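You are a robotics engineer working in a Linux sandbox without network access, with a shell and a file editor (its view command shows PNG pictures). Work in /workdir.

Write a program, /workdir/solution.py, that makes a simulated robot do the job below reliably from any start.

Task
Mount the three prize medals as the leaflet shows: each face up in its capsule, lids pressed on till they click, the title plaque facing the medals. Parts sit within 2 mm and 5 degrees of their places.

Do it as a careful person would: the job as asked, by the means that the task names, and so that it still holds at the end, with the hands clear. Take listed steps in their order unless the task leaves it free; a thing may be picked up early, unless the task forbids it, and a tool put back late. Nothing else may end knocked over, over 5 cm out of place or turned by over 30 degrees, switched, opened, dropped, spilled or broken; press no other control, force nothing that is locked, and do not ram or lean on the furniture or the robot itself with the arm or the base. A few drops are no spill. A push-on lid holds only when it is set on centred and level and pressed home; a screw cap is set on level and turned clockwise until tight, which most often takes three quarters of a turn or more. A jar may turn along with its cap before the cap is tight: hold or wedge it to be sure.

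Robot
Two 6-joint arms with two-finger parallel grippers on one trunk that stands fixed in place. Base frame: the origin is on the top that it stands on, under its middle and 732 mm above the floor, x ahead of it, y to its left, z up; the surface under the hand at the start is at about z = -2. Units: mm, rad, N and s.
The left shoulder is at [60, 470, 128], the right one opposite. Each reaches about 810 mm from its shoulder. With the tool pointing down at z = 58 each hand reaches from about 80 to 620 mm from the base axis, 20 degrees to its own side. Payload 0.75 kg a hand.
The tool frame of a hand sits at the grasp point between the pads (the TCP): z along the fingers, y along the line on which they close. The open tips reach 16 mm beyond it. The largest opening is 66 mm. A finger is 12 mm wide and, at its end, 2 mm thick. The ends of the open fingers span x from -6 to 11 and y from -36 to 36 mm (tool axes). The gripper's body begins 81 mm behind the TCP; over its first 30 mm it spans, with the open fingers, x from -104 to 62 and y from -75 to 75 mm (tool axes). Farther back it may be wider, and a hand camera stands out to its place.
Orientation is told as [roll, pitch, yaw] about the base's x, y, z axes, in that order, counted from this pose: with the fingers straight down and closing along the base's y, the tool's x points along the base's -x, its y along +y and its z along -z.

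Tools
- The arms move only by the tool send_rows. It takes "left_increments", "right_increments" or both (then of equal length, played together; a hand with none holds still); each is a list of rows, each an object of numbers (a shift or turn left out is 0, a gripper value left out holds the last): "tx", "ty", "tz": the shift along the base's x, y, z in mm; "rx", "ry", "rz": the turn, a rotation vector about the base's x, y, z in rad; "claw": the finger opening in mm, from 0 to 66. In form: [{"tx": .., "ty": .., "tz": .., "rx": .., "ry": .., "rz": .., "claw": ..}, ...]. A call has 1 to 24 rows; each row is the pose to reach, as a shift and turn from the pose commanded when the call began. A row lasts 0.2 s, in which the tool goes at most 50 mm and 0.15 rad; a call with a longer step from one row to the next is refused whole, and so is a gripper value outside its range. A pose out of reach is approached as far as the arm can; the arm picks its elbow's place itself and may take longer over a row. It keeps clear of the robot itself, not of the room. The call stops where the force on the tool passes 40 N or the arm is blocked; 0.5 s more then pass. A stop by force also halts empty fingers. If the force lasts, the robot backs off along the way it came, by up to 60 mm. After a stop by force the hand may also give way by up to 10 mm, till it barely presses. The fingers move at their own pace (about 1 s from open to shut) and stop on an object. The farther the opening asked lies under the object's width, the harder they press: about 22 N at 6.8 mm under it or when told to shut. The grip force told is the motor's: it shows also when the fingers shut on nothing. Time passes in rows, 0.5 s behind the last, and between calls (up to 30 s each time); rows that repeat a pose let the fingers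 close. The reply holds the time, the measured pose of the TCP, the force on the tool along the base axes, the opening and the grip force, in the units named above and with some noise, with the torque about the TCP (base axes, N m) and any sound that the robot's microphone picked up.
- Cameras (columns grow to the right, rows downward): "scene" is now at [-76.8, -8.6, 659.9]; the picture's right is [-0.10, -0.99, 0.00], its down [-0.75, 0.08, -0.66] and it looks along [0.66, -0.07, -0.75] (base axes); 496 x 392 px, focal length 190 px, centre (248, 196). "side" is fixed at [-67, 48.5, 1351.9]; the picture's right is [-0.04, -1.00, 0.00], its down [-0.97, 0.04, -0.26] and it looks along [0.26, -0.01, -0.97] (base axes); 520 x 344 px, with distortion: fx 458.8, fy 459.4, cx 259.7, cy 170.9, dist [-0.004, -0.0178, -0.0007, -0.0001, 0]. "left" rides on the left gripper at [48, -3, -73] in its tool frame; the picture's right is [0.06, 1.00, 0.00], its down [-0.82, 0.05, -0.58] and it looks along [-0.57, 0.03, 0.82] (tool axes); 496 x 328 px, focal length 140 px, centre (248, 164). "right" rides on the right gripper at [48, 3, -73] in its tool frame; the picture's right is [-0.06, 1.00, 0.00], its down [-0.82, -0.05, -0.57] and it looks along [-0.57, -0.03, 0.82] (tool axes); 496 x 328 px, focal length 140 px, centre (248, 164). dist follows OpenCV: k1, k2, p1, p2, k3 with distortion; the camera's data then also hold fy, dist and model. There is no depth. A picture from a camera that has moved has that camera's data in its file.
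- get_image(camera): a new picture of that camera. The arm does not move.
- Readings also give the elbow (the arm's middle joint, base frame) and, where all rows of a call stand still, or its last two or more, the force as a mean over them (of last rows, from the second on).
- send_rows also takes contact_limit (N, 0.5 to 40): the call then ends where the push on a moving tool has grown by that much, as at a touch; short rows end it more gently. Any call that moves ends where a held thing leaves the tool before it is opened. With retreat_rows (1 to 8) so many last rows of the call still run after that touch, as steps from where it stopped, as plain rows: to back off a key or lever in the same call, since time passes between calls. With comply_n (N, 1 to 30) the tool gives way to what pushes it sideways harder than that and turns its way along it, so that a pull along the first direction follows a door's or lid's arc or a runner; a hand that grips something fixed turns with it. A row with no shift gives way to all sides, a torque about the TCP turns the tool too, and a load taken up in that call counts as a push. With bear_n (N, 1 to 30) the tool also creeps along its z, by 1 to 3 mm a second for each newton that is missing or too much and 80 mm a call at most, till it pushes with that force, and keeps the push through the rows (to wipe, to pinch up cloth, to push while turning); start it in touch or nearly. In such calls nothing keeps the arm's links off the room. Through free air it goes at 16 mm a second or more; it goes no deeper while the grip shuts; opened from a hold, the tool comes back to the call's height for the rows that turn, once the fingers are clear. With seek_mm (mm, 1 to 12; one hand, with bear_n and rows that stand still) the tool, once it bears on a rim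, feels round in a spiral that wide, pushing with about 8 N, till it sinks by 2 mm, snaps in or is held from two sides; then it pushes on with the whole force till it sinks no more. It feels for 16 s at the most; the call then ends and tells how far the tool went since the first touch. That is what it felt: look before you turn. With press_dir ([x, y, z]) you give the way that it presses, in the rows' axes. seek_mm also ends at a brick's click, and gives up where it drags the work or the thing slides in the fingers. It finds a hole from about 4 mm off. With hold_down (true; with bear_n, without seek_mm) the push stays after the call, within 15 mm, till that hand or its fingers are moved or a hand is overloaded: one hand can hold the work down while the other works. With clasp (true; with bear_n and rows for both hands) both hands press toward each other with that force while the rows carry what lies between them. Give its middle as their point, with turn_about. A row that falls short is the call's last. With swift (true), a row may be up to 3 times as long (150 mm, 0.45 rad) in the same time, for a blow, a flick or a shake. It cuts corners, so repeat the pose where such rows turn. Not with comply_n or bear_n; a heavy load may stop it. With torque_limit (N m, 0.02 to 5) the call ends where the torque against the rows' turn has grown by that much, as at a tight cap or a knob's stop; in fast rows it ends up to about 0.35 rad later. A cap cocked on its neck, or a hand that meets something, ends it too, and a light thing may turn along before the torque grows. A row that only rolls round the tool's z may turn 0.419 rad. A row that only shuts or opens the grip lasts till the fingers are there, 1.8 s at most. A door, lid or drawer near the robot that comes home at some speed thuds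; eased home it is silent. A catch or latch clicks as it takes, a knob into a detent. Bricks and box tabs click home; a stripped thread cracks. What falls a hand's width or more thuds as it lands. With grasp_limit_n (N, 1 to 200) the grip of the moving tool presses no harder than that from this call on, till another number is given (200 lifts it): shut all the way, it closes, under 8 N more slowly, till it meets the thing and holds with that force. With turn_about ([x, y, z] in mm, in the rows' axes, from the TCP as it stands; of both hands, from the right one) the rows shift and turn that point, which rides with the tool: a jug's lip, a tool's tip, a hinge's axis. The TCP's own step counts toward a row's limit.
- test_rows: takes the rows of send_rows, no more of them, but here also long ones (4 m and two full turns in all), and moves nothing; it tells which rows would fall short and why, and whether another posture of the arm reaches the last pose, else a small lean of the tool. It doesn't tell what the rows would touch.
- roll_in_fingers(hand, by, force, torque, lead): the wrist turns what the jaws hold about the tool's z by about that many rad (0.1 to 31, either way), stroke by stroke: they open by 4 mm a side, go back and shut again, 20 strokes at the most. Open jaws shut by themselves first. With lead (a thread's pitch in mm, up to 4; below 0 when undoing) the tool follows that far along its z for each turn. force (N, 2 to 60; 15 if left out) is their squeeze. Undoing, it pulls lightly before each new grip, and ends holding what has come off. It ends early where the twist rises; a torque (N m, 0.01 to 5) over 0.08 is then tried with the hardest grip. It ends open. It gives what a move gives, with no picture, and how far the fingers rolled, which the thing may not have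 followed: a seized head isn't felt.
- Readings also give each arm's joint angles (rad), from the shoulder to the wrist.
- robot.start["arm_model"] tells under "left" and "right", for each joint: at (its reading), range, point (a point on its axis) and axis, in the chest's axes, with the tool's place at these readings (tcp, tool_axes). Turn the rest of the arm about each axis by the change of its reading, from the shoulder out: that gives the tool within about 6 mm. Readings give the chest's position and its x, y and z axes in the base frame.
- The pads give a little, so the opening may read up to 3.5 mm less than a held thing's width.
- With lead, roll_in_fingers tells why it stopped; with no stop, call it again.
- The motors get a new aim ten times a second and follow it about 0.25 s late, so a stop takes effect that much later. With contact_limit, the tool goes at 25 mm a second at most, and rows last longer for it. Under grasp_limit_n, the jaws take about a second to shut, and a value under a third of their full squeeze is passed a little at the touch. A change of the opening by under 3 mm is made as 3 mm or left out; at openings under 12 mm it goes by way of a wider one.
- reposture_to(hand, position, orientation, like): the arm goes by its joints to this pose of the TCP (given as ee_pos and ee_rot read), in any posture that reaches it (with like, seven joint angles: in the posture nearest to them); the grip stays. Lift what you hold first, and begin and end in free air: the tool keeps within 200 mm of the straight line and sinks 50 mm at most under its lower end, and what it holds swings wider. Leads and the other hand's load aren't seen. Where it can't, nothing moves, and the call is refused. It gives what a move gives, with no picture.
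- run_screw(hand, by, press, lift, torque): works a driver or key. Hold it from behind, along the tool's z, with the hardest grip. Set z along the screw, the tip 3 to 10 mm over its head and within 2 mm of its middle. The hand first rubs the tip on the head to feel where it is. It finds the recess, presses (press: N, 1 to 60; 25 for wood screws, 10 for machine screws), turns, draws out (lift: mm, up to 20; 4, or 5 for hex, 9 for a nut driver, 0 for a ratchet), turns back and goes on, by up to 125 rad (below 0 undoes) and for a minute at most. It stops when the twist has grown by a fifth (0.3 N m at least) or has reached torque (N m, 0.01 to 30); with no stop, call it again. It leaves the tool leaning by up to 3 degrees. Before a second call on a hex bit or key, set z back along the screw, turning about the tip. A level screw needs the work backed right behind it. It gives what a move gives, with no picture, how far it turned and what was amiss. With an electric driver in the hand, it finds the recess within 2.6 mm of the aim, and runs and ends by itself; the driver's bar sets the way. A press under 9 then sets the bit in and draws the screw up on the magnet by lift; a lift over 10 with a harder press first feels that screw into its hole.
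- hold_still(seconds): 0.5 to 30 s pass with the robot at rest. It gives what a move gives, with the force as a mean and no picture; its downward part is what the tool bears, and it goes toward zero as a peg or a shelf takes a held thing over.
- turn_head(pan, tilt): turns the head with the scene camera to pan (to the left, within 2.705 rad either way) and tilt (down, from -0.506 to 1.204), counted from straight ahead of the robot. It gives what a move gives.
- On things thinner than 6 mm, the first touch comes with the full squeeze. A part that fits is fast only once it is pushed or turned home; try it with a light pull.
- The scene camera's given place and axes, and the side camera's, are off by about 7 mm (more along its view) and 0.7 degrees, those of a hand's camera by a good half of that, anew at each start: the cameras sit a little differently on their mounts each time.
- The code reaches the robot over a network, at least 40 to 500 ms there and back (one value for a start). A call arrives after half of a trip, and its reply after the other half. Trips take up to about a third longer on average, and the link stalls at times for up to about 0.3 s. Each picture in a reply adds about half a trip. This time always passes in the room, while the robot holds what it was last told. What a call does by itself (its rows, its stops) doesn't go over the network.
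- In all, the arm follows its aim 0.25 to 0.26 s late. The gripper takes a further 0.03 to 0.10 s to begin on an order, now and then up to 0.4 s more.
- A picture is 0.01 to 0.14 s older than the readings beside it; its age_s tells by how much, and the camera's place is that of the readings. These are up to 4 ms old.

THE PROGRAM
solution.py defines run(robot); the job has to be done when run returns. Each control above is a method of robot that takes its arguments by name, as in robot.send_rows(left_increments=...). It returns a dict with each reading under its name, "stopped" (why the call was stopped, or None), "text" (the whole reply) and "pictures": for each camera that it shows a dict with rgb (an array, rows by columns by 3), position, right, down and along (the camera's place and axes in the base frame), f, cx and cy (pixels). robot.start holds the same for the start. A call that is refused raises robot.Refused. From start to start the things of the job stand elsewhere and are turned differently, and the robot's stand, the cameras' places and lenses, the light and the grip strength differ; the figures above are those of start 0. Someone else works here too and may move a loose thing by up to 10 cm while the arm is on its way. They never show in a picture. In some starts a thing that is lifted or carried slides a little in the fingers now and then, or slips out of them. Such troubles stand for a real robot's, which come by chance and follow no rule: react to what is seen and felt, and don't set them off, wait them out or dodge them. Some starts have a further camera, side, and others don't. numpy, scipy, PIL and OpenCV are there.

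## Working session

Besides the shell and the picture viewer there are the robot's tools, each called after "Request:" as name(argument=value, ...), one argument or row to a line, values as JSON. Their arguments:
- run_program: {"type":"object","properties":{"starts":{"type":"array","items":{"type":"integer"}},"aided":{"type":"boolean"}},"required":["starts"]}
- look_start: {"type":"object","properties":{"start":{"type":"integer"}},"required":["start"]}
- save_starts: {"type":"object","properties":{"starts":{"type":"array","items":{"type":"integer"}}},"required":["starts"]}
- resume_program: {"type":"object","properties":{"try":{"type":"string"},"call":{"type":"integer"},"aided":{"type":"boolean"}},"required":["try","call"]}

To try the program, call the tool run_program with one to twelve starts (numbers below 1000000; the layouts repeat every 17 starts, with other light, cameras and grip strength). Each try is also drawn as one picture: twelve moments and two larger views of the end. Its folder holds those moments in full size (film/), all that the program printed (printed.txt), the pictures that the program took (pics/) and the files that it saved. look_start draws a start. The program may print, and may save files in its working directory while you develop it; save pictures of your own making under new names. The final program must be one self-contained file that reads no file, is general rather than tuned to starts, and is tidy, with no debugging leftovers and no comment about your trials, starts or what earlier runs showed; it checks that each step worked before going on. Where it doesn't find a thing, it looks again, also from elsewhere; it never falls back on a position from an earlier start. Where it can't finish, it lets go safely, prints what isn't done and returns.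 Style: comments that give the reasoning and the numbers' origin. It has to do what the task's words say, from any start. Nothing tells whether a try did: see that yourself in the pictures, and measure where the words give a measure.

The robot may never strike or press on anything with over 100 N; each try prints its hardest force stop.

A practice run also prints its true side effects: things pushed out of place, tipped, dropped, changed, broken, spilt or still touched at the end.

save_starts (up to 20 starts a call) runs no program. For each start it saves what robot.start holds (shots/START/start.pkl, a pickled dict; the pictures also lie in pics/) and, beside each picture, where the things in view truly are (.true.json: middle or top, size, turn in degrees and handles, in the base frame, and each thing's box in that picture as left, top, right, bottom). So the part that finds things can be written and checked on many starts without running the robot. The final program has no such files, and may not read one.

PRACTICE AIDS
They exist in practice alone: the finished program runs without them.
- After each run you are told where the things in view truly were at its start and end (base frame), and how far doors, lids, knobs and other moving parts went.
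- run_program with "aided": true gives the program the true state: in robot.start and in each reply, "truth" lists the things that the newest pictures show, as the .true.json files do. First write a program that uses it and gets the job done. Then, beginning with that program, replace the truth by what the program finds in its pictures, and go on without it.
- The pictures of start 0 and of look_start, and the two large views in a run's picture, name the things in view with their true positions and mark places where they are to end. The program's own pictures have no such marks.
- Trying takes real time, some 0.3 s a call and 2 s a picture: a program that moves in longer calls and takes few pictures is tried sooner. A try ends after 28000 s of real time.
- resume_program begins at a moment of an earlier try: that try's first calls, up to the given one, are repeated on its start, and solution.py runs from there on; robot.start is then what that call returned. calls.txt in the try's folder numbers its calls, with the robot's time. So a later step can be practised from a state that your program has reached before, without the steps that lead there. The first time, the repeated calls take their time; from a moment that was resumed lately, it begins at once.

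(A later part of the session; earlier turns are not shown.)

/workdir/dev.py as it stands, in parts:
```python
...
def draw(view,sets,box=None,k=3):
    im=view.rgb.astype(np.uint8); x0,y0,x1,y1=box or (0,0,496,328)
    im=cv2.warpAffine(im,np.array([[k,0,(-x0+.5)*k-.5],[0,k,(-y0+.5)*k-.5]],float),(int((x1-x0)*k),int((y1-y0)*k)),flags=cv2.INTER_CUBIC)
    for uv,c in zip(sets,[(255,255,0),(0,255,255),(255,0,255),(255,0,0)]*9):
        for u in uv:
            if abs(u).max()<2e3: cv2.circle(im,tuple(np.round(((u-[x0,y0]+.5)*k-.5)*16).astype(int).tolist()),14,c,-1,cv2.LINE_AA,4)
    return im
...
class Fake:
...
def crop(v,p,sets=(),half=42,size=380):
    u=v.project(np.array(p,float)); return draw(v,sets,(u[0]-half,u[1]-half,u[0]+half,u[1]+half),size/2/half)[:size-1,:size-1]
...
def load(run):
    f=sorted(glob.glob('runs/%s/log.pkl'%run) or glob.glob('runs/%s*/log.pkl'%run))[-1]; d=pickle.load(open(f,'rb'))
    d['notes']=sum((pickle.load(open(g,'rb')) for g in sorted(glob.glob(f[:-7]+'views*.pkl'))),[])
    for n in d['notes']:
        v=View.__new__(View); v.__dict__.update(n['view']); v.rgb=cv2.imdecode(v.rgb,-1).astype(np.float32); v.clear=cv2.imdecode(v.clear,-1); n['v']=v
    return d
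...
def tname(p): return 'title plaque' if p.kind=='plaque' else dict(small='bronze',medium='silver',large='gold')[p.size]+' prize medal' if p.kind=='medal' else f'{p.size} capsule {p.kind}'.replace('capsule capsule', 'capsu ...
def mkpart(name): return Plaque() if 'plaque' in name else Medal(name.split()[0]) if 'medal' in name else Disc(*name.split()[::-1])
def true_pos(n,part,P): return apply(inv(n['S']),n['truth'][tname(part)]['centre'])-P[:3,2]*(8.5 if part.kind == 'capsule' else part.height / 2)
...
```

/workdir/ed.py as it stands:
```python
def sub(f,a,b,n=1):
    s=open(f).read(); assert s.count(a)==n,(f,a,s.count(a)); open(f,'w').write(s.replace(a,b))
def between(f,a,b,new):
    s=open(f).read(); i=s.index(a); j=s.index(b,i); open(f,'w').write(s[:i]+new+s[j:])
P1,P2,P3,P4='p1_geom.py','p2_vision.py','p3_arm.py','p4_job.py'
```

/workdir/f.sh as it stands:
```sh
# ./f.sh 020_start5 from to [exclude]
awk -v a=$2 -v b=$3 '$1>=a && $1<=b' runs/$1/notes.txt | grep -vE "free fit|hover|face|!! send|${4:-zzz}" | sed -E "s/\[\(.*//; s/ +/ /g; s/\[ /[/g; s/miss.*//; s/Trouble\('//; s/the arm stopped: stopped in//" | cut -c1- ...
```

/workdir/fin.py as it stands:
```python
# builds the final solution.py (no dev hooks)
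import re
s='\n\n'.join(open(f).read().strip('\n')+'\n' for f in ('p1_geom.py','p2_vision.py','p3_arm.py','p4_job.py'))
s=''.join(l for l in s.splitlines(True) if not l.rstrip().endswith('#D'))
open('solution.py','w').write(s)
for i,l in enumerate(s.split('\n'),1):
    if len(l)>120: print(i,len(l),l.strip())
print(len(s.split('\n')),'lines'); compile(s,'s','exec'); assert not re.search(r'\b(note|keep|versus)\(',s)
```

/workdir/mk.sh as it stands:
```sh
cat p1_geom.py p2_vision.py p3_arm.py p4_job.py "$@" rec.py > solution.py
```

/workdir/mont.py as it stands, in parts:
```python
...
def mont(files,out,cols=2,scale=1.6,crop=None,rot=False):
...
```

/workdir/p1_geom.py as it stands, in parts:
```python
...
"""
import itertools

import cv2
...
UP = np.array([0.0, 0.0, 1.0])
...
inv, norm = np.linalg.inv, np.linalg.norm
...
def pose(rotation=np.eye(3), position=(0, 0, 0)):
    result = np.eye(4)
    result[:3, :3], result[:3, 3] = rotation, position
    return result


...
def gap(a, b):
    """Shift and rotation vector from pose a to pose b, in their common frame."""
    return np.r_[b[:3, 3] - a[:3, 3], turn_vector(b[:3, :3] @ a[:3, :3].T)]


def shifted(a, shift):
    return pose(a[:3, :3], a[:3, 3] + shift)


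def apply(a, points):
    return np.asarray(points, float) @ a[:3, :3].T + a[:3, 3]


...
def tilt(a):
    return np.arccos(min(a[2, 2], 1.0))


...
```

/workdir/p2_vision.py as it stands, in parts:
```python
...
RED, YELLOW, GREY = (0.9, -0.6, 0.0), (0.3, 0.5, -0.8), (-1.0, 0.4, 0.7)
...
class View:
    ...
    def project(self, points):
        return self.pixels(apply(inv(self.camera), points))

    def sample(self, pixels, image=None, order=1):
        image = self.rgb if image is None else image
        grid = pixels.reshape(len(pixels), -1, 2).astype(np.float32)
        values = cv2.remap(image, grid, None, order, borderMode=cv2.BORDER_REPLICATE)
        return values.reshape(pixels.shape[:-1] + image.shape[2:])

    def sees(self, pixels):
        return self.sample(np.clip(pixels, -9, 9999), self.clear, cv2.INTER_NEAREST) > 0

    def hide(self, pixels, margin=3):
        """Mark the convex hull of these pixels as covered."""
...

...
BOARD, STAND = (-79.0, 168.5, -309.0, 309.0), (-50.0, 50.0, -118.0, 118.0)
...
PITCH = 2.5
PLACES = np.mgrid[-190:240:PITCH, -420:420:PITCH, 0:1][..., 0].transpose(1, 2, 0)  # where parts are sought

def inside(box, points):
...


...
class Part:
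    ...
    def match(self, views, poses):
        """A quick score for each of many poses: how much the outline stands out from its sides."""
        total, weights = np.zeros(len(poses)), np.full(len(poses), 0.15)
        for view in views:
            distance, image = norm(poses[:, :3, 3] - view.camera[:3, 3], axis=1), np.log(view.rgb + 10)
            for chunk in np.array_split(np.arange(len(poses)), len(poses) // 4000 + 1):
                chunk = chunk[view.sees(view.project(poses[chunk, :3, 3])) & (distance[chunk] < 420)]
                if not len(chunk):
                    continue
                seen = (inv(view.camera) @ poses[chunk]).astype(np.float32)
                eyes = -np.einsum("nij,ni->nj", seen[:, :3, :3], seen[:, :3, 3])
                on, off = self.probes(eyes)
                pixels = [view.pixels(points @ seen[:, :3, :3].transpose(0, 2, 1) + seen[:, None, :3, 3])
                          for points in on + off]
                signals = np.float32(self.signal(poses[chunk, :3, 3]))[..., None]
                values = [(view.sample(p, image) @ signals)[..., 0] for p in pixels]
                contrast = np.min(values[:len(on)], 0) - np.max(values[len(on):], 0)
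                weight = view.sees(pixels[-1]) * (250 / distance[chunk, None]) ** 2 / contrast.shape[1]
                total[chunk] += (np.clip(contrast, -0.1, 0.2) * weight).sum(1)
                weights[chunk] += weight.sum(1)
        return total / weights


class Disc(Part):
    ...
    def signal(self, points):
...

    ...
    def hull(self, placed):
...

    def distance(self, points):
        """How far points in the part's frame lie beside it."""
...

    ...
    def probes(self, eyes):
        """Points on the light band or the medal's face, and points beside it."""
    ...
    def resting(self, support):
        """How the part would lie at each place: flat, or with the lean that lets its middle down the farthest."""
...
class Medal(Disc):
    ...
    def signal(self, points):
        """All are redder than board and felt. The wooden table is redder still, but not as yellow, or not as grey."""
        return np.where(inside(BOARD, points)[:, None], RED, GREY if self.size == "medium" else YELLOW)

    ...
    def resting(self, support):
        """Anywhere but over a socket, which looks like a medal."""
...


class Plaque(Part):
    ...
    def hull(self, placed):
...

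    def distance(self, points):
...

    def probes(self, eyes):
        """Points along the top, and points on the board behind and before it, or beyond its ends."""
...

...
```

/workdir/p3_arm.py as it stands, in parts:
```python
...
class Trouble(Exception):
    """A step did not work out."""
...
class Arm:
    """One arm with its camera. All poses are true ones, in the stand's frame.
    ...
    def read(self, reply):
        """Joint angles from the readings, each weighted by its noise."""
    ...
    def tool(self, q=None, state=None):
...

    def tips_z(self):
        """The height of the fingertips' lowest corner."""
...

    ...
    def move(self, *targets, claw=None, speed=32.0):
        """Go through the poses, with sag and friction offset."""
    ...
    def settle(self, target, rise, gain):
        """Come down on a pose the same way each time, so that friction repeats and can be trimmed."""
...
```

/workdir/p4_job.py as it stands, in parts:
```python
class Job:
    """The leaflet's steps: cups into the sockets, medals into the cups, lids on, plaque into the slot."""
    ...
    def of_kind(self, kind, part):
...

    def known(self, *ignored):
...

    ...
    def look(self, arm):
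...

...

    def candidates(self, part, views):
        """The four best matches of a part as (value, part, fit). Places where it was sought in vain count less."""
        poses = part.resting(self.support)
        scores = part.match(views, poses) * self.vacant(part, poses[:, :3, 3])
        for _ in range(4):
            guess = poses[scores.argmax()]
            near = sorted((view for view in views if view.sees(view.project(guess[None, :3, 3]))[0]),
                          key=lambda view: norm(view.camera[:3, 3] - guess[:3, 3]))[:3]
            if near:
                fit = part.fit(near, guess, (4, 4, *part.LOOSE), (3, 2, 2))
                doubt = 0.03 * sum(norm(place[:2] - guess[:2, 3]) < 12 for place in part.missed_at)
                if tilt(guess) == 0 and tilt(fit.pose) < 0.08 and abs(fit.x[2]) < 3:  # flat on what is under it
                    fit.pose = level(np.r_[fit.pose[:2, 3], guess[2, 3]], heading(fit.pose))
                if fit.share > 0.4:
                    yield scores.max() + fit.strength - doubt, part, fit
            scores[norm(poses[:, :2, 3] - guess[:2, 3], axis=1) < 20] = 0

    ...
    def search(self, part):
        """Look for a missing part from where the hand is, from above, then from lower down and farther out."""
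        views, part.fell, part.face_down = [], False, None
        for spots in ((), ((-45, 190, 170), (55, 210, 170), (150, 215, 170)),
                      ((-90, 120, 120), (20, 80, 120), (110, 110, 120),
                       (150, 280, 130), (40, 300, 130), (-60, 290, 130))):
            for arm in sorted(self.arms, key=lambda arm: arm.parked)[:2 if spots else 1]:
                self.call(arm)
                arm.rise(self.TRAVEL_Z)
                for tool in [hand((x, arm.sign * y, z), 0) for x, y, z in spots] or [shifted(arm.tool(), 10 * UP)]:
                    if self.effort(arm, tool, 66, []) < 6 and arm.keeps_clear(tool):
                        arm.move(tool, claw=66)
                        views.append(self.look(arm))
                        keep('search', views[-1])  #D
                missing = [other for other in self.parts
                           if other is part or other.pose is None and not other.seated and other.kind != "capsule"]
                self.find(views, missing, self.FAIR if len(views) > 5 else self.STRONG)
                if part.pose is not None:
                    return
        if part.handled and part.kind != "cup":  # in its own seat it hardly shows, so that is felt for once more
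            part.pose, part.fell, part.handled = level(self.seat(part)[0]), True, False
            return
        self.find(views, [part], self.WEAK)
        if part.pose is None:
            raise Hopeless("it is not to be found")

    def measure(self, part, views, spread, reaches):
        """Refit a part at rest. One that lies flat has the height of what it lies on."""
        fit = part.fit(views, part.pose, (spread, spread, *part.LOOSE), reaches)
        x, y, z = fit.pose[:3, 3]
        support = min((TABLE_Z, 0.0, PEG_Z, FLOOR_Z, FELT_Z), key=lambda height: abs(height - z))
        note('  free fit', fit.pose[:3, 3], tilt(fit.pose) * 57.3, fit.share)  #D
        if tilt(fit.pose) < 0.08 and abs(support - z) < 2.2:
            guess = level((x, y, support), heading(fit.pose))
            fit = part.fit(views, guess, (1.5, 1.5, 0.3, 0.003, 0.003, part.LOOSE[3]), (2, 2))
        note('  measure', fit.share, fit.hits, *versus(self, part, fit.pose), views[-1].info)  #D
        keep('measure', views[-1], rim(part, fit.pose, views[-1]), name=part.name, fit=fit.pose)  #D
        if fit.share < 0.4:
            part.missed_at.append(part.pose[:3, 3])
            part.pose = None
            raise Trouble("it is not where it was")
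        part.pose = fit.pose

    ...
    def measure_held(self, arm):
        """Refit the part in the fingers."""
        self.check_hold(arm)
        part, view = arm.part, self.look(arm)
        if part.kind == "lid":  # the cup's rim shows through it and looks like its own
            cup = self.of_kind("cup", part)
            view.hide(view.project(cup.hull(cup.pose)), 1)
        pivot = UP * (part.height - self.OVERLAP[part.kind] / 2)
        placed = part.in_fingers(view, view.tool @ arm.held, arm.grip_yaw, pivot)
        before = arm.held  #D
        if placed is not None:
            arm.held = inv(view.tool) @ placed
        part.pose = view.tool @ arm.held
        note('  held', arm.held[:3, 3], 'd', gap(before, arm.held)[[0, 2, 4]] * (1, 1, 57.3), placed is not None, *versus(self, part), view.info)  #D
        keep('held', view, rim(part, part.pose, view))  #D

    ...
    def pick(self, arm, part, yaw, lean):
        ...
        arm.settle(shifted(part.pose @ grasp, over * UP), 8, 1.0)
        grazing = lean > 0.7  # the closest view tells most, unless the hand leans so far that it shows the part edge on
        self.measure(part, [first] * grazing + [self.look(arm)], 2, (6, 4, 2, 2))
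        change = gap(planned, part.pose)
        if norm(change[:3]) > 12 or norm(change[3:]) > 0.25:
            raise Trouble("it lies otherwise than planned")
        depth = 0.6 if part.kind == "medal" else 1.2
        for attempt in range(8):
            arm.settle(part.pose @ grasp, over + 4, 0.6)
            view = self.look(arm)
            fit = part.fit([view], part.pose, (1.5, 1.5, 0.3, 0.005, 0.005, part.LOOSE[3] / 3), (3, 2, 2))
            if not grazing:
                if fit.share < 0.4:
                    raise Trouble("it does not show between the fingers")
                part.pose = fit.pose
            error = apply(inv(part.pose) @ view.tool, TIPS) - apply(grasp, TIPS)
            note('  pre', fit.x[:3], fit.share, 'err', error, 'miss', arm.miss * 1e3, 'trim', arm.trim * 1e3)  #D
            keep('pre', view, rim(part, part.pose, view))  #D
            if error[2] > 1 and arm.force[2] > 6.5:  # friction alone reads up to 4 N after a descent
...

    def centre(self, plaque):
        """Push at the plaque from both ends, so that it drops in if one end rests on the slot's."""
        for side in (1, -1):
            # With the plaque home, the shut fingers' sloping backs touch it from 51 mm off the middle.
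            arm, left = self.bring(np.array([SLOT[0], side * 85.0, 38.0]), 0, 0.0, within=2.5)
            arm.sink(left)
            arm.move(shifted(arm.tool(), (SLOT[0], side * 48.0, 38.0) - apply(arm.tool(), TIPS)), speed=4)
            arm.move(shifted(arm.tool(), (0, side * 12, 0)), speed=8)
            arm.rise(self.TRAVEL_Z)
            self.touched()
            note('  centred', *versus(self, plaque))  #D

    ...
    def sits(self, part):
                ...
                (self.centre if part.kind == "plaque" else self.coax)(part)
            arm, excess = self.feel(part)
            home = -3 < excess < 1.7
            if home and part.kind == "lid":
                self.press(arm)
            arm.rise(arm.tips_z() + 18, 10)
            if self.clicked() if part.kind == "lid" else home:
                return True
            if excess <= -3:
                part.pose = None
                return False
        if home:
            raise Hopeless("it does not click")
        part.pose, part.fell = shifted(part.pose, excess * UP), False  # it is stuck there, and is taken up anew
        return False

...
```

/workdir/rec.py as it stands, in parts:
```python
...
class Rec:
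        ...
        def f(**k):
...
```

```bash
cd /workdir && ./f.sh 031_start161 276 600 "pre|survey|grip|bite|slid" | cut -c1-120 | tail -70
```

```text
276 held [2.5 -0.2 19.7] d [0.5 0.2 0.1] True at [-10.8 -2.7 50.7] t5.0 TRUE [-10.2 -2.8 49.9] t6 
282 TROUBLE large lid  row 6 (right hand): the held thing left the tool; the commanded pose is now the measured one')
292 touch 5.85 F [-1.1 -2.6 11.8] at [-10.4 0.5 27.7] t0.0 TRUE [4. -4.5 32.9] t0
316 touch 5.94 F [-3.5 -6.8 10.1] at [-10.4 0.5 27.7] t0.0 TRUE [3. -4.6 32.9] t0
344 touch 5.86 F [-3. -6.1 12.3] at [-10.4 0.5 27.7] t0.0 TRUE [2.9 -3.6 32.9] t0
368 touch 5.68 F [-3.2 -7.1 12.7] at [-10.4 0.5 27.7] t0.0 TRUE [1.9 -3.7 32.9] t0
369 PLAN large lid 0.02 right yaw 70.88 lean 0.00 direct True
372 measure 0.51 49 at [-7. -1. 35.1] t15.2 TRUE [2.6 -5.7 30.1] t17 
375 measure 0.61 59 at [-7. -2.5 36.8] t7.5 TRUE [2. -5.3 29.9] t17 
379 TROUBLE large lid it is not in the fingers')
387 touch 5.21 F [-2.3 -7. 10.8] at [-10.4 0.5 27.7] t0.0 TRUE [5.4 -8.3 32.9] t0
415 touch 5.91 F [-3.1 -6.1 10.1] at [-10.4 0.5 27.7] t0.0 TRUE [4.6 -9.4 32.9] t0
451 touch 5.96 F [0.2 -0.1 12.2] at [-10.4 0.5 27.7] t0.0 TRUE [5.4 -8.3 32.9] t0
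479 touch 5.64 F [-1.7 -5.7 13.4] at [-10.4 0.5 27.7] t0.0 TRUE [5.6 -9.3 32.9] t0
480 PLAN large lid 0.06 right yaw 42.24 lean 0.00 direct True
483 measure 0.51 49 at [-8.6 -2.1 28.1] t13.5 TRUE [4.8 -10.8 31. ] t11 
486 measure 0.46 44 at [-8.1 -1.2 26. ] t16.4 TRUE [4.5 -10.6 31.1] t11 
486 TROUBLE large lid it lies otherwise than planned')
486 PLAN large lid 0.32 right yaw 56.25 lean 0.12 direct True
489 measure 0.50 48 at [-8.3 -1.1 26. ] t18.4 TRUE [4.3 -10.7 31.1] t11 
492 measure 0.51 49 at [-6.8 -1. 24.1] t25.8 TRUE [3.7 -10.4 31.3] t11 
494 TROUBLE large lid it does not show between the fingers')
494 PLAN large lid 0.73 right yaw -1.19 lean 0.12 direct True
497 measure 0.70 67 at [-10.4 -0.1 16. ] t15.8 TRUE [4.2 -8.2 30.1] t16 
500 measure 0.52 50 at [-7.9 0.9 16.1] t6.0 TRUE [-7. -8.6 38.9] t39 
500 TROUBLE large lid it lies otherwise than planned')
500 PLAN large lid 8.60 right yaw 156.57 lean 0.00 direct True
504 measure 0.46 44 at [-9.6 -2.1 17.2] t18.6 TRUE [-7.3 -5.4 31.1] t13 
507 measure 0.38 36 at [-10.8 -2. 18.2] t14.0 TRUE [-7.2 -5.8 31. ] t13 
507 TROUBLE large lid it is not where it was')
555 touch 5.57 F [-1. -3.7 12.3] at [-10.4 0.5 27.7] t0.0 TRUE [-7. -5.8 32.9] t0
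581 touch 4.68 F [-2.8 -6.3 11.1] at [-10.4 0.5 27.7] t0.0 TRUE [-10.1 3.9 30.9] t8
```

```bash
cd /workdir && ./f.sh 031_start171 195 420 "survey|bite|slid|held" | cut -c1-125 | tail -42
```

```text
196 sunk [-0.4 -2.1 3.7] tips 33.53 F [0.9 -1.6 3.9] at [-11. 74.9 31.4] t8.2 TRUE [-11.4 74.3 31.9] t8 y0
205 touch -0.36 F [-2.6 -6. 6.7] at [-10.7 77. 27.7] t0.0 TRUE [-11.6 76. 27.9] t0 y0
206 PLAN medium medal 1.19 right yaw 59.89 lean 0.25 direct True
209 measure 1.00 48 at [108.1 95.1 8.8] t0.0 TRUE [109.9 95. 8.9] t0 y0 
212 measure 0.90 43 at [109.3 95.4 9. ] t0.1 TRUE [109.9 95. 8.9] t0 y0 
214 pre [0.1 -0.1 -0.1] 0.88 err [-0.6 -0.2 -0.4] 
216 grip 36.80 jump [-0.5 -1.5 -1.5]
228 sunk [-2. 0.9 7.8] tips 33.96 F [-0.1 -0.5 4. ] at [-11.7 -76.9 35.5] t6.7 TRUE [-10.3 -75.8 33.9] t7 y1
237 sunk [-0.1 -0.9 7.7] tips 33.77 F [-0.2 -0.4 3.8] at [-9.8 -78.7 35.4] t6.5 TRUE [-8.2 -77.8 33.9] t6 y1
248 sunk [-0.7 1.4 7.6] tips 33.77 F [1.2 0.4 5.1] at [-10.4 -76.4 35.3] t6.8 TRUE [-9.3 -75.8 33.9] t7 y0
257 sunk [0.5 1.5 7.7] tips 33.96 F [1.2 -0.7 4.9] at [-9.2 -76.4 35.4] t6.9 TRUE [-8.3 -75.8 33.9] t7 y1
268 sunk [0.6 0.7 7.4] tips 33.77 F [1.8 1.8 6. ] at [-9.1 -77.1 35.1] t7.1 TRUE [-8.3 -76.8 33.9] t7 y1
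277 sunk [0.6 -0.7 7.5] tips 34.05 F [2. 0.8 5.1] at [-9.1 -78.6 35.2] t6.5 TRUE [-8.2 -77.8 33.9] t6 y1
290 sunk [-1.8 1.3 7.7] tips 34.01 F [0.6 0. 4.4] at [-11.5 -76.6 35.4] t6.8 TRUE [-10.3 -75.8 33.9] t7 y1
291 TROUBLE medium medal it does not go into its seat')
299 sunk [-0.4 -0.2 7.6] tips 33.96 F [-1. -2.5 5.8] at [-10.1 -78.1 35.3] t6.6 TRUE [-9.2 -77.8 33.9] t7 y1
310 sunk [0.1 0.5 7.3] tips 33.95 F [-1.7 -2.2 5.6] at [-9.6 -77.4 35. ] t6.7 TRUE [-8.2 -77.8 33.9] t7 y1
319 sunk [-0.4 0.4 7.5] tips 34.04 F [0.8 -0.6 5.2] at [-10.1 -77.5 35.2] t6.6 TRUE [-9.2 -77.8 33.9] t7 y1
332 sunk [-0.4 2.1 7.6] tips 34.04 F [0.3 1.8 5.7] at [-10.1 -75.8 35.3] t6.8 TRUE [-9.3 -75.8 33.9] t7 y1
343 sunk [-0.4 -0.8 7.4] tips 34.25 F [1.2 -0.2 2.7] at [-10.1 -78.6 35.1] t6.8 TRUE [-9.2 -78.8 33.9] t7 y1
356 sunk [0.2 -0.5 7.6] tips 33.98 F [-0.1 0.4 5.2] at [-9.5 -78.3 35.3] t6.6 TRUE [-8.2 -78.8 33.9] t6 y1
367 sunk [-0.8 0.5 7.6] tips 33.88 F [-0.1 -1. 5.6] at [-10.5 -77.4 35.3] t6.8 TRUE [-9.2 -77.8 33.9] t7 y1
368 TROUBLE medium medal it does not go into its seat')
378 measure 0.94 45 at [101.6 43.4 -0.1] t0.0 TRUE [101.6 43.7 -0.1] t0 y-1 
378 PLAN medium medal 0.32 right yaw 57.93 lean 0.12 direct True
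380 measure 1.00 48 at [101.6 43.9 -0.1] t0.0 TRUE [101.6 43.7 -0.1] t0 y-1 
383 measure 0.90 43 at [102.2 44.1 -0. ] t0.0 TRUE [101.6 43.7 -0.1] t0 y-1 
385 pre [-0. 0.1 -0.2] 0.92 err [1.1 -0.2 0.4] 
387 grip 36.80 jump [-0.5 -0.9 0. ]
397 sunk [-0.5 -1.1 5.3] tips 33.36 F [1.3 -0.9 3.9] at [-10.2 -78.9 33. ] t6.5 TRUE [-10.2 -78.9 31.9] t7 y2
406 touch -0.25 F [-1.1 -3.1 10.5] at [-9.7 -77.9 27.7] t0.0 TRUE [-10.4 -78.1 27.9] t0 y3
```

```bash
cd /workdir && head -24 p1_geom.py && python3 - <<'E'
from ed import *
sub(P2,"np.mgrid[-190:240:PITCH","np.mgrid[-240:240:PITCH")
sub(P4,'''    def candidates(self, part, views):
        """The four best matches of a part as (value, part, fit). Places where it was sought in vain count less."""
        poses = part.resting(self.support)
''','''    def screened(self, view, part):
        """The view without the mounted cups, if a cup or lid is sought: their rims look like its own."""
        view = copy.deepcopy(view)
        for other in self.known(part):
            if part.kind in ("cup", "lid") and other.kind in ("cup", "capsule") and other.seated:
                view.hide(view.project(other.hull(other.pose)), 1)
        return view

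    def candidates(self, part, views):
        """The four best matches of a part as (value, part, fit). Places where it was sought in vain count less."""
        poses, views = part.resting(self.support), [self.screened(view, part) for view in views]
''')
sub(P1,"import itertools\n","import copy\nimport itertools\n")
E
cat > y6.py <<'E'
exec(open('dev.py').read())
d=load('031_start161')
for n in d['notes']:
    if n['tag']=='measure' and 360<n['n']<510:
        J=Job(Fake(d['start']))
        for p in J.parts: p.pose=n['poses'][p.name]; p.seated=p.pose is not None and p.kind in('cup','medal')
        P=[p for p in J.parts if p.name=='large lid'][0]
        C=sorted(J.candidates(P,[n['v']]),key=lambda c:-c[0])[:2]
        print(n['n'],'t',n['truth'][tname(P)]['tilt'],' '.join('%.2f/%.2f/%s t%d'%(v,f.share,(f.pose[:3,3]-true_pos(n,P,f.pose)).round(1),tilt(f.pose)*57.3) for v,p,f in C))
E
python3 y6.py; (python3 t9.py new 031 > o1.txt 2>&1 &  python3 t9.py new 027 030 > o2.txt 2>&1; wait); cat o1.txt o2.txt | grep -E "cup|lid" | cut -c1-200
```

```text
"""Mount three prize medals on their stand, as the leaflet shows.

The steps: cups into the sockets, medals into the cups, lids pressed on till they
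click, each capsule turned till its medal reads straight, plaque into the slot.

The arm's readings are off by millimetres and the parts have 0.6 mm to spare, so
everything is measured against the stand in the hand cameras' pictures. Every step is
checked by sight, touch or sound, and after a mishap the part is sought and taken anew.
Units are mm, rad and N; a pose is a 4 x 4 matrix.
"""
import itertools

import cv2
import numpy as np
from scipy.ndimage import gaussian_filter1d
from scipy.spatial.transform import Rotation

UP = np.array([0.0, 0.0, 1.0])
DOWN = np.diag([-1.0, 1.0, -1.0])  # the tool's axes at roll = pitch = yaw = 0
inv, norm = np.linalg.inv, np.linalg.norm


def turn(vector):
    return cv2.Rodrigues(np.asarray(vector, float))[0]
372 t 17 
375 t 17 0.10/0.43/[218.8 257.6 -44.6] t7
483 t 11 
486 t 11 0.22/0.94/[170.1 319.9 -31.9] t32 0.12/0.42/[145.  312.8 -30. ] t6
489 t 11 
492 t 11 
497 t 16 
500 t 39 
504 t 13 
507 t 13 
161 medium cup t21 1: 0.11/0.45/268mm t0 | 4: 0.11/0.45/268mm t0 | 7: 0.32/0.95/2mm t22 2s
161 large lid t13 1:  | 4:  | 7:  | 19:  4s
170 medium cup t0 1: 0.37/0.98/3mm t0 0s
173 large cup t15 1: 0.36/0.99/1mm t15 0.11/0.51/111mm t7 0s
174 large cup t0 1: 0.39/1.00/1mm t0 0.09/0.44/320mm t5 0s
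174 medium cup t0 1: 0.37/0.98/1mm t0 0.08/0.41/183mm t0 0s
176 large lid t0 1: 0.35/0.91/1mm t0 0s
177 small cup t0 1: 0.35/0.98/1mm t0 0.14/0.49/169mm t7 0s
178 medium cup t21 1: 0.14/0.56/266mm t0 0.12/0.43/361mm t5 | 4:  | 7: 0.34/0.97/2mm t21 2s
178 medium cup t0 1: 0.38/1.00/0mm t0 0.21/1.00/378mm t28 0s
178 medium cup t0 1: 0.13/0.44/402mm t31 0s
178 medium cup t0 1: 0.15/0.51/402mm t33 0s
178 medium cup t0 1:  0s
178 medium cup t0 1:  | 4:  | 7: 0.09/0.43/570mm t13 | 19:  3s
139 medium cup t0 1: 0.38/0.99/1mm t0 0.14/0.58/154mm t28 0s
148 large lid t0 1: 0.32/0.95/1mm t0 0s
150 large cup t0 1: 0.39/1.00/2mm t0 1s
156 large lid t0 1: 0.34/0.85/2mm t9 0s
153 large cup t0 1: 0.38/1.00/1mm t0 0.12/0.41/347mm t0 0s
160 large lid t0 1: 0.33/0.89/1mm t0 1s
161 medium cup t21 1: 0.12/0.46/266mm t5 0.10/0.56/293mm t0 | 4: 0.12/0.46/266mm t5 | 7: 0.33/0.95/2mm t22 2s
162 large lid t0 1: 0.31/0.82/4mm t4 0s
```

```bash
cd /workdir && cat > y7.py <<'E'
exec(open('dev.py').read())
d=load('031_start161'); P=mkpart('large lid'); ims=[]
for m in d['notes']:
    if m['tag']=='measure' and m['n'] in (372,483,504):
        v=m['v']; c=apply(inv(m['S']),m['truth'][tname(P)]['centre'])
        ims.append(crop(v,c,[],140*50/norm(v.camera[:3,3]-c),340))
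mont(ims,'v/a.png',3,1)
E
python3 y7.py
```

```text
(no output)
```

View /workdir/v/a.png

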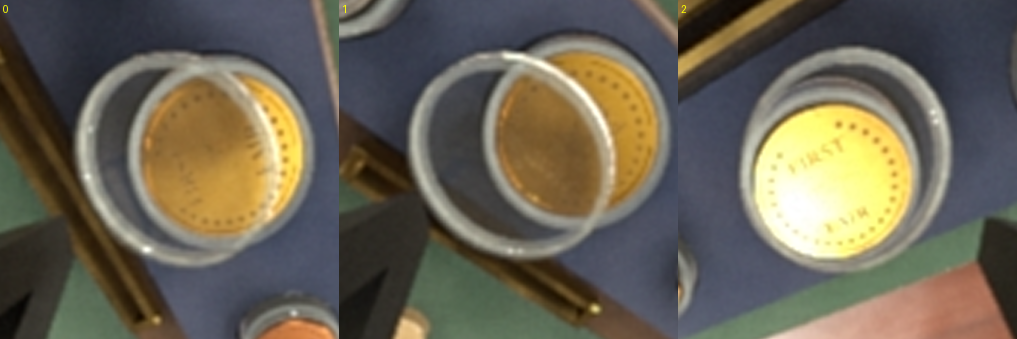

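```bash
cd /workdir && python3 - <<'E'
from ed import *
sub(P2,'''                chunk = chunk[view.sees(view.project(poses[chunk, :3, 3])) & (distance[chunk] < 420)]
''','''                framed = (abs(view.project(poses[chunk, :3, 3]) - view.centre) < view.centre).all(1)
                chunk = chunk[framed & (distance[chunk] < 420)]
''')
sub(P4,'''if view.sees(view.project(guess[None, :3, 3]))[0]),''','''if view.sees(view.project(part.hull(guess))).mean() > 0.35),''')
E
python3 y6.py; (python3 t9.py new 031 > o1.txt 2>&1 &  python3 t9.py new 027 030 > o2.txt 2>&1; wait); cat o1.txt o2.txt | cut -c1-200; cat t4.py
```

```text
372 t 17 0.32/0.98/[-1.1  0.7  1.6] t13
375 t 17 0.33/0.98/[-1.   1.   0.8] t14
483 t 11 0.37/1.00/[-1.  -0.   1.5] t9
486 t 11 0.36/0.98/[-1.2  0.8  1. ] t7
489 t 11 0.37/1.00/[-0.7  0.1  1.2] t8
492 t 11 0.37/0.98/[-0.7  0.3  1. ] t8
497 t 16 0.35/1.00/[-0.9  1.1  0.7] t13
500 t 39 0.16/0.40/[ 7.9 14.  -6. ] t0
504 t 13 
507 t 13 
161 medium cup t21 1: 0.11/0.45/268mm t0 | 4:  | 7: 0.32/0.95/2mm t22 2s
161 large lid t13 1: 0.23/0.95/1mm t11 | 4: 0.22/0.95/1mm t11 | 7: 0.21/0.94/0mm t11 | 19: 0.25/0.98/0mm t12 4s
165 medium medal t21 1: 0.35/0.88/0mm t18 0s
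170 medium cup t0 1: 0.37/0.98/3mm t0 0s
173 large cup t15 1: 0.36/0.99/1mm t15 0.11/0.51/111mm t7 1s
174 large cup t0 1: 0.39/1.00/1mm t0 0s
174 medium cup t0 1: 0.37/0.98/1mm t0 1s
174 large medal t20 1: 0.33/1.00/2mm t18 0.15/0.50/103mm t7 0s
175 medium medal t0 1: 0.36/1.00/0mm t0 0.20/0.52/114mm t0 0s
176 large lid t0 1: 0.35/0.91/1mm t0 0s
177 small cup t0 1: 0.35/0.98/1mm t0 0.14/0.49/169mm t7 0s
178 medium cup t21 1: 0.14/0.56/266mm t0 | 4:  | 7: 0.34/0.97/2mm t21 2s
178 medium cup t0 1: 0.38/1.00/0mm t0 0.19/0.91/392mm t17 0s
178 medium cup t0 1:  0s
178 medium cup t0 1: 0.15/0.51/402mm t33 0s
178 medium cup t0 1: 0.11/0.42/119mm t31 0s
178 medium cup t0 1:  | 4:  | 7:  | 19:  4s
139 medium cup t0 1: 0.38/0.99/1mm t0 0.16/0.61/161mm t24 0s
146 small medal t25 1: 0.32/0.83/1mm t26 0s
148 large lid t0 1: 0.32/0.95/1mm t0 0.12/0.61/138mm t12 1s
150 large cup t0 1: 0.39/1.00/2mm t0 0s
150 medium medal t180 1: 0.30/0.90/1mm t0 0.14/0.42/96mm t0 0s
153 large medal t50 1: 0.13/0.42/182mm t25 0.13/0.44/153mm t22 | 4: 0.23/0.80/1mm t43 | 7: 0.23/0.80/1mm t43 0.12/0.42/375mm t6 | 38: 0.21/0.77/1mm t43 5s
153 title plaque t0 1: 0.31/0.85/2mm t0 0s
155 medium medal t21 1: 0.21/0.85/2mm t19 | 4: 0.17/0.43/384mm t0 0.16/0.68/222mm t52 | 7: 0.23/0.91/1mm t19 0.19/0.48/359mm t0 2s
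156 large lid t0 1: 0.34/0.85/2mm t9 0s
150 title plaque t0 1: 0.33/0.85/2mm t0 0s
153 large cup t0 1: 0.38/1.00/1mm t0 0.11/0.42/349mm t0 0s
153 large medal t14 1: 0.33/0.88/1mm t10 0s
160 large lid t0 1: 0.33/0.89/1mm t0 0s
161 medium cup t21 1: 0.13/0.52/284mm t0 0.12/0.46/266mm t5 | 4: 0.13/0.52/284mm t0 0.12/0.46/266mm t5 | 7: 0.33/0.95/2mm t22 2s
161 small medal t0 1: 0.24/0.75/2mm t0 0.19/0.75/316mm t22 | 4: 0.23/0.65/2mm t0 0.13/0.53/174mm t26 | 7: 0.23/0.65/2mm t0 0.14/0.46/330mm t19 | 38: 0.25/0.88/4mm t4 4s
161 small medal t0 1:  | 4: 0.15/0.45/288mm t17 | 7: 0.22/0.77/3mm t5 | 19: 0.22/0.60/3mm t0 3s
161 medium medal t180 1: 0.21/1.00/0mm t0 | 4:  | 7: 0.20/0.44/592mm t0 | 38:  4s
162 large lid t0 1: 0.31/0.82/4mm t4 0s
165 medium medal t180 1: 0.37/1.00/0mm t0 0.19/0.75/95mm t4 0s
exec(open('dev.py').read())
import time
for r in sys.argv[1:]:
    d=load(r); J=Job(Fake(d['start'])); V=[n['v'] for n in d['notes'] if n['tag']=='survey']; n=[n for n in d['notes'] if n['S'] is not None][0]
    got=[]; note=lambda *a:got.append(a); t0=time.time()
    J.find(V,[p for p in J.parts if p.kind!='capsule'],.18)
    n0=[m for m in d['notes'] if m['tag']=='survey'][0]; n0['S']=n['S']
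    print(r,'%.0fs'%(time.time()-t0),*['%s%s %.2f/%.1f'%(p.size[0],p.kind[0],[g[2] for g in got if g[1]==p.name][0],norm(p.pose[:3,3]-true_pos(n0,p,p.pose))) if p.pose is not None else 'MISSING '+p.name for p in J.parts if p.kind!='capsule'])
```

```bash
cd /workdir && python3 - <<'E'
from ed import *
between(P2,'''                seen = (inv(view.camera) @ poses[chunk])''','''                contrast = np.min(values''','''                rotations, places = poses[chunk, :3, :3], poses[chunk, :3, 3]
                on, off = self.probes(np.einsum("nij,ni->nj", rotations, view.camera[:3, 3] - places))
                points = [probes @ rotations.transpose(0, 2, 1) + places[:, None] for probes in on + off]
                pixels, signals = [view.project(p) for p in points], self.signal(points[-1])
                values = [(view.sample(p, image) * signals).sum(2) for p in pixels]
''')
sub(P2,"np.where(inside(BOARD, points)[:, None], RED","np.where(inside(BOARD, points)[..., None], RED")
E
grep -n "def apply" -A3 p1_geom.py; python3 t9.py new 030_start161 027_start155 027_start153| cut -c1-200; python3 t4.py 031_start178 031_start172
```

```text
52:def apply(a, points):
53-    return np.asarray(points, float) @ a[:3, :3].T + a[:3, 3]
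54-
55-
153 large medal t50 1: 0.13/0.46/194mm t0 | 4: 0.23/0.80/1mm t43 | 7: 0.23/0.80/1mm t43 0.12/0.42/375mm t6 | 38: 0.21/0.77/1mm t43 7s
153 title plaque t0 1: 0.31/0.85/2mm t0 0s
155 medium medal t21 1: 0.21/0.85/2mm t19 | 4: 0.17/0.43/384mm t0 0.16/0.69/1mm t19 | 7: 0.23/0.91/1mm t19 0.19/0.48/359mm t0 2s
161 medium cup t21 1: 0.13/0.52/284mm t0 0.12/0.46/266mm t5 | 4: 0.13/0.52/284mm t0 0.12/0.46/266mm t5 | 7: 0.33/0.95/2mm t22 2s
161 small medal t0 1: 0.24/0.75/2mm t0 0.19/0.81/321mm t22 | 4: 0.23/0.65/2mm t0 0.13/0.53/174mm t26 | 7: 0.23/0.65/2mm t0 0.14/0.46/330mm t19 | 38: 0.25/0.88/4mm t4 6s
161 small medal t0 1:  | 4: 0.15/0.45/288mm t17 | 7: 0.22/0.77/3mm t5 | 19: 0.22/0.60/3mm t0 4s
161 medium medal t180 1: 0.31/1.00/0mm t0 | 4: 0.32/0.98/4mm t4 | 7: 0.29/0.82/1mm t6 0.20/0.44/592mm t0 | 38: 0.31/0.96/1mm t0 6s
031_start178 15s lc 0.35/2.3 sc 0.33/1.9 MISSING medium cup lm 0.36/0.5 sm 0.35/0.5 mm 0.33/0.2 ll 0.27/2.2 sl 0.37/5.5 ml 0.35/1.0 tp 0.31/2.5
031_start172 13s lc 0.33/3.5 sc 0.33/3.8 mc 0.31/3.2 lm 0.34/0.6 sm 0.36/0.2 mm 0.32/0.2 ll 0.27/2.5 sl 0.37/3.7 ml 0.24/2.4 tp 0.29/1.3
```

```bash
cd /workdir && cat > y7.py <<'E'
exec(open('dev.py').read())
d=load('031_start178'); P=mkpart('medium cup'); ims=[]; S=[n for n in d['notes'] if n['S'] is not None][0]['S']
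J=Job(Fake(d['start']))
for m in d['notes']:
    if m['tag'] in('survey','search') and m['n']<105:
        v=m['v']; c=apply(inv(S),m['truth'][tname(P)]['centre']); m['S']=S
        u=v.project(c)
        if (abs(u-v.centre)<v.centre+10).all():
            C=sorted(J.candidates(P,[v]),key=lambda c:-c[0])[:2]
            print(m['tag'],m['n'],u,v.located,v.camera[:3,3],' '.join('%.2f/%.2f/%s'%(vv,f.share,(f.pose[:3,3]-true_pos(m,P,f.pose)).round(1)) for vv,p,f in C))
            ims.append(draw(v,[u[None]],k=1))
mont(ims,'v/a.png',3,1)
E
python3 y7.py
```

```text
survey 24 [315.81  55.24] True [-71.03 183.38 256.02] 0.33/0.98/[1.4 0.2 0.3] 0.31/1.00/[163.2  16.5   7.7]
survey 24 [481.67  66.51] True [ 19.13  77.13 170.2 ] 0.15/0.67/[75.1 27.2  7.1]
survey 24 [435.68 194.63] True [  -1.9  -134.42  193.78] 0.28/0.72/[  91.1 -458.6   10.1] 0.26/0.68/[ 203.6 -498.7    3.5]
search 86 [330.35 217.08] True [-32.83 -25.46 176.45] 0.14/0.47/[  90.6 -275.7   28.4] 0.14/0.56/[255.5 -74.9   7.1]
search 95 [309.22  57.59] True [-86.83 187.52 258.89] 0.34/0.97/[1.6 0.2 0.1] 0.18/0.66/[  85.6 -272.5   29.6]
```

View /workdir/v/a.png

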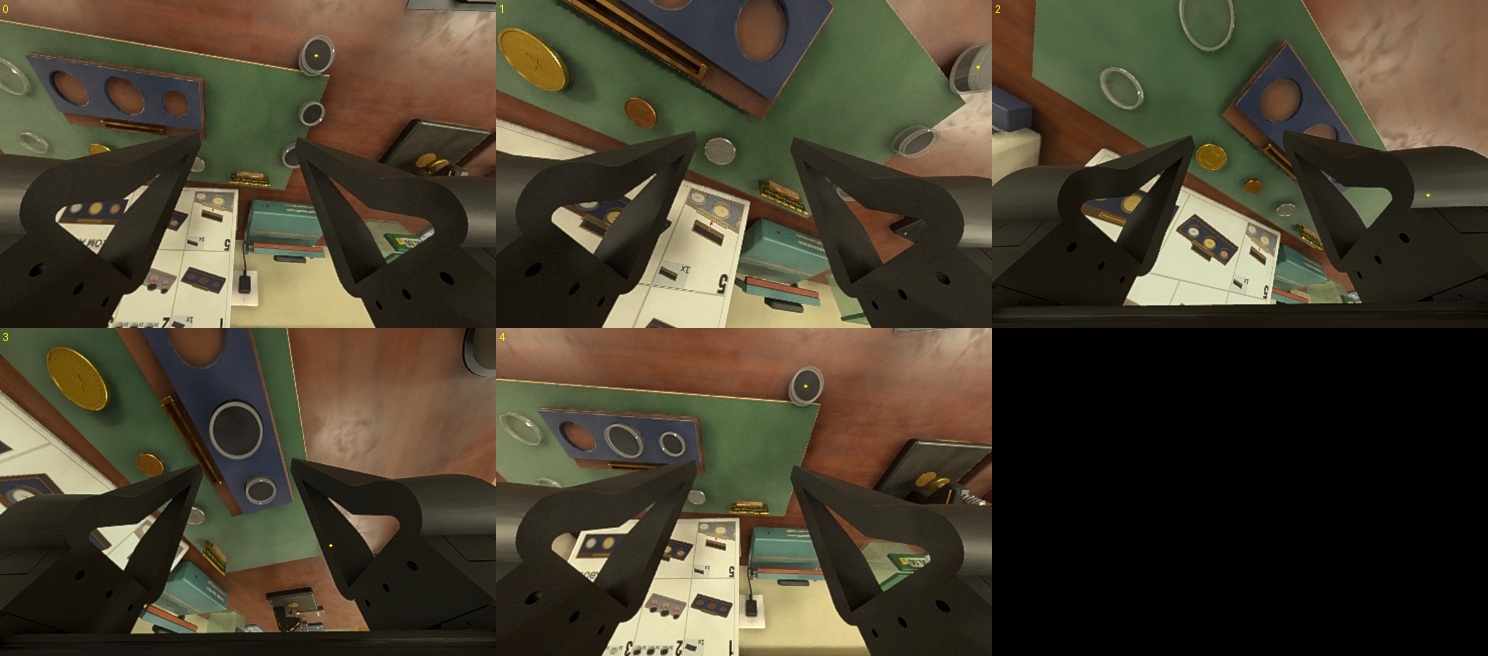

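```bash
cd /workdir && python3 - <<'E'
from ed import *
sub(P4,"for spots in ((), ((-45, 190, 170), (55, 210, 170), (150, 215, 170)),","for spots in ((), ((-140, 130, 170), (-45, 190, 170), (55, 210, 170), (150, 215, 170)),")
sub(P4,'''        fit = part.fit(views, part.pose, (spread, spread, *part.LOOSE), reaches)
''','''        views = [self.screened(view, part) for view in views]
        fit = part.fit(views, part.pose, (spread, spread, *part.LOOSE), reaches)
''')
sub(P4,'''        part, view = arm.part, self.look(arm)
        if part.kind == "lid":  # the cup's rim shows through it and looks like its own
            cup = self.of_kind("cup", part)
            view.hide(view.project(cup.hull(cup.pose)), 1)
''','''        part, view = arm.part, self.screened(self.look(arm), arm.part)
''')
sub(P4,'''            arm.settle(part.pose @ grasp, over + 4, 0.6)
            view = self.look(arm)
''','''            arm.settle(part.pose @ grasp, over + 4, 0.6)
            view = self.screened(self.look(arm), part)
''')
sub(P4,'''    def centre(self, plaque):
''','''    def astray(self, arm, lid):
        """Whether a lid shows so far off its cup's middle that coaxing fingers would land on it."""
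        arm.move(shifted(arm.tool(), (self.TRAVEL_Z - arm.tips_z()) * UP), claw=66)
        for value, _, fit in self.candidates(lid, [self.look(arm)]):
            if value > self.FAIR and 33 - lid.radius < norm(gap(lid.pose, fit.pose)[:2]) < lid.radius:
                lid.pose, lid.fell = fit.pose, False
                return True
        return False

    def centre(self, plaque):
''')
sub(P4,'''            if excess <= -3:
                part.pose = None
                return False
''','''            if excess <= -3:
                part.pose = None
                return False
            if part.kind == "lid" and not home and self.astray(arm, part):
                return False
''')
E
python3 fin.py; ./mk.sh; sed -n 1,200p runs/031_start161/calls.txt | head -3
```

```text
1612 lines
1 1.4 s reposture_to
2 4.0 s reposture_to
3 4.1 s get_image
```

```bash
cd /workdir && cat > t_drop.py <<'E'


_carry, _send = Job.carry, Arm.send
_rng = [None]
def _carry2(self, arm, target):
    if _rng[0] is None: _rng[0] = np.random.default_rng(int(abs(self.robot.start['left_ee_pos'][0] * 10 + self.robot.start['right_ee_pos'][1] * 1000)))
    arm.drop = not getattr(arm.part, 'dropped', False) and arm.part.kind != 'capsule'
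    arm.part.dropped = True
    _carry(self, arm, target)
def _send2(self, commands, claw=None, **options):
    if not getattr(self, 'drop', False): return _send(self, commands, claw, **options)
    self.drop = False
    k = int(_rng[0].integers(1, min(len(commands) - 1, 22)))
    rows = self.rows((commands + commands[-1:] * 2)[:k + 2])
    for row in list(rows.values())[0][k:]: row['claw'] = min(66, self.part.width + 10)
    self.read(self.robot.send_rows(**rows))
    self.read(self.robot.send_rows(**{self.side + '_increments': [{'tz': 0.0}]}))
    self.command = None
    raise Trouble('TEST left the tool row %d of %d' % (k, len(commands)))
Job.carry, Arm.send = _carry2, _send2
E
./mk.sh t_drop.py
```

```text
(no output)
```

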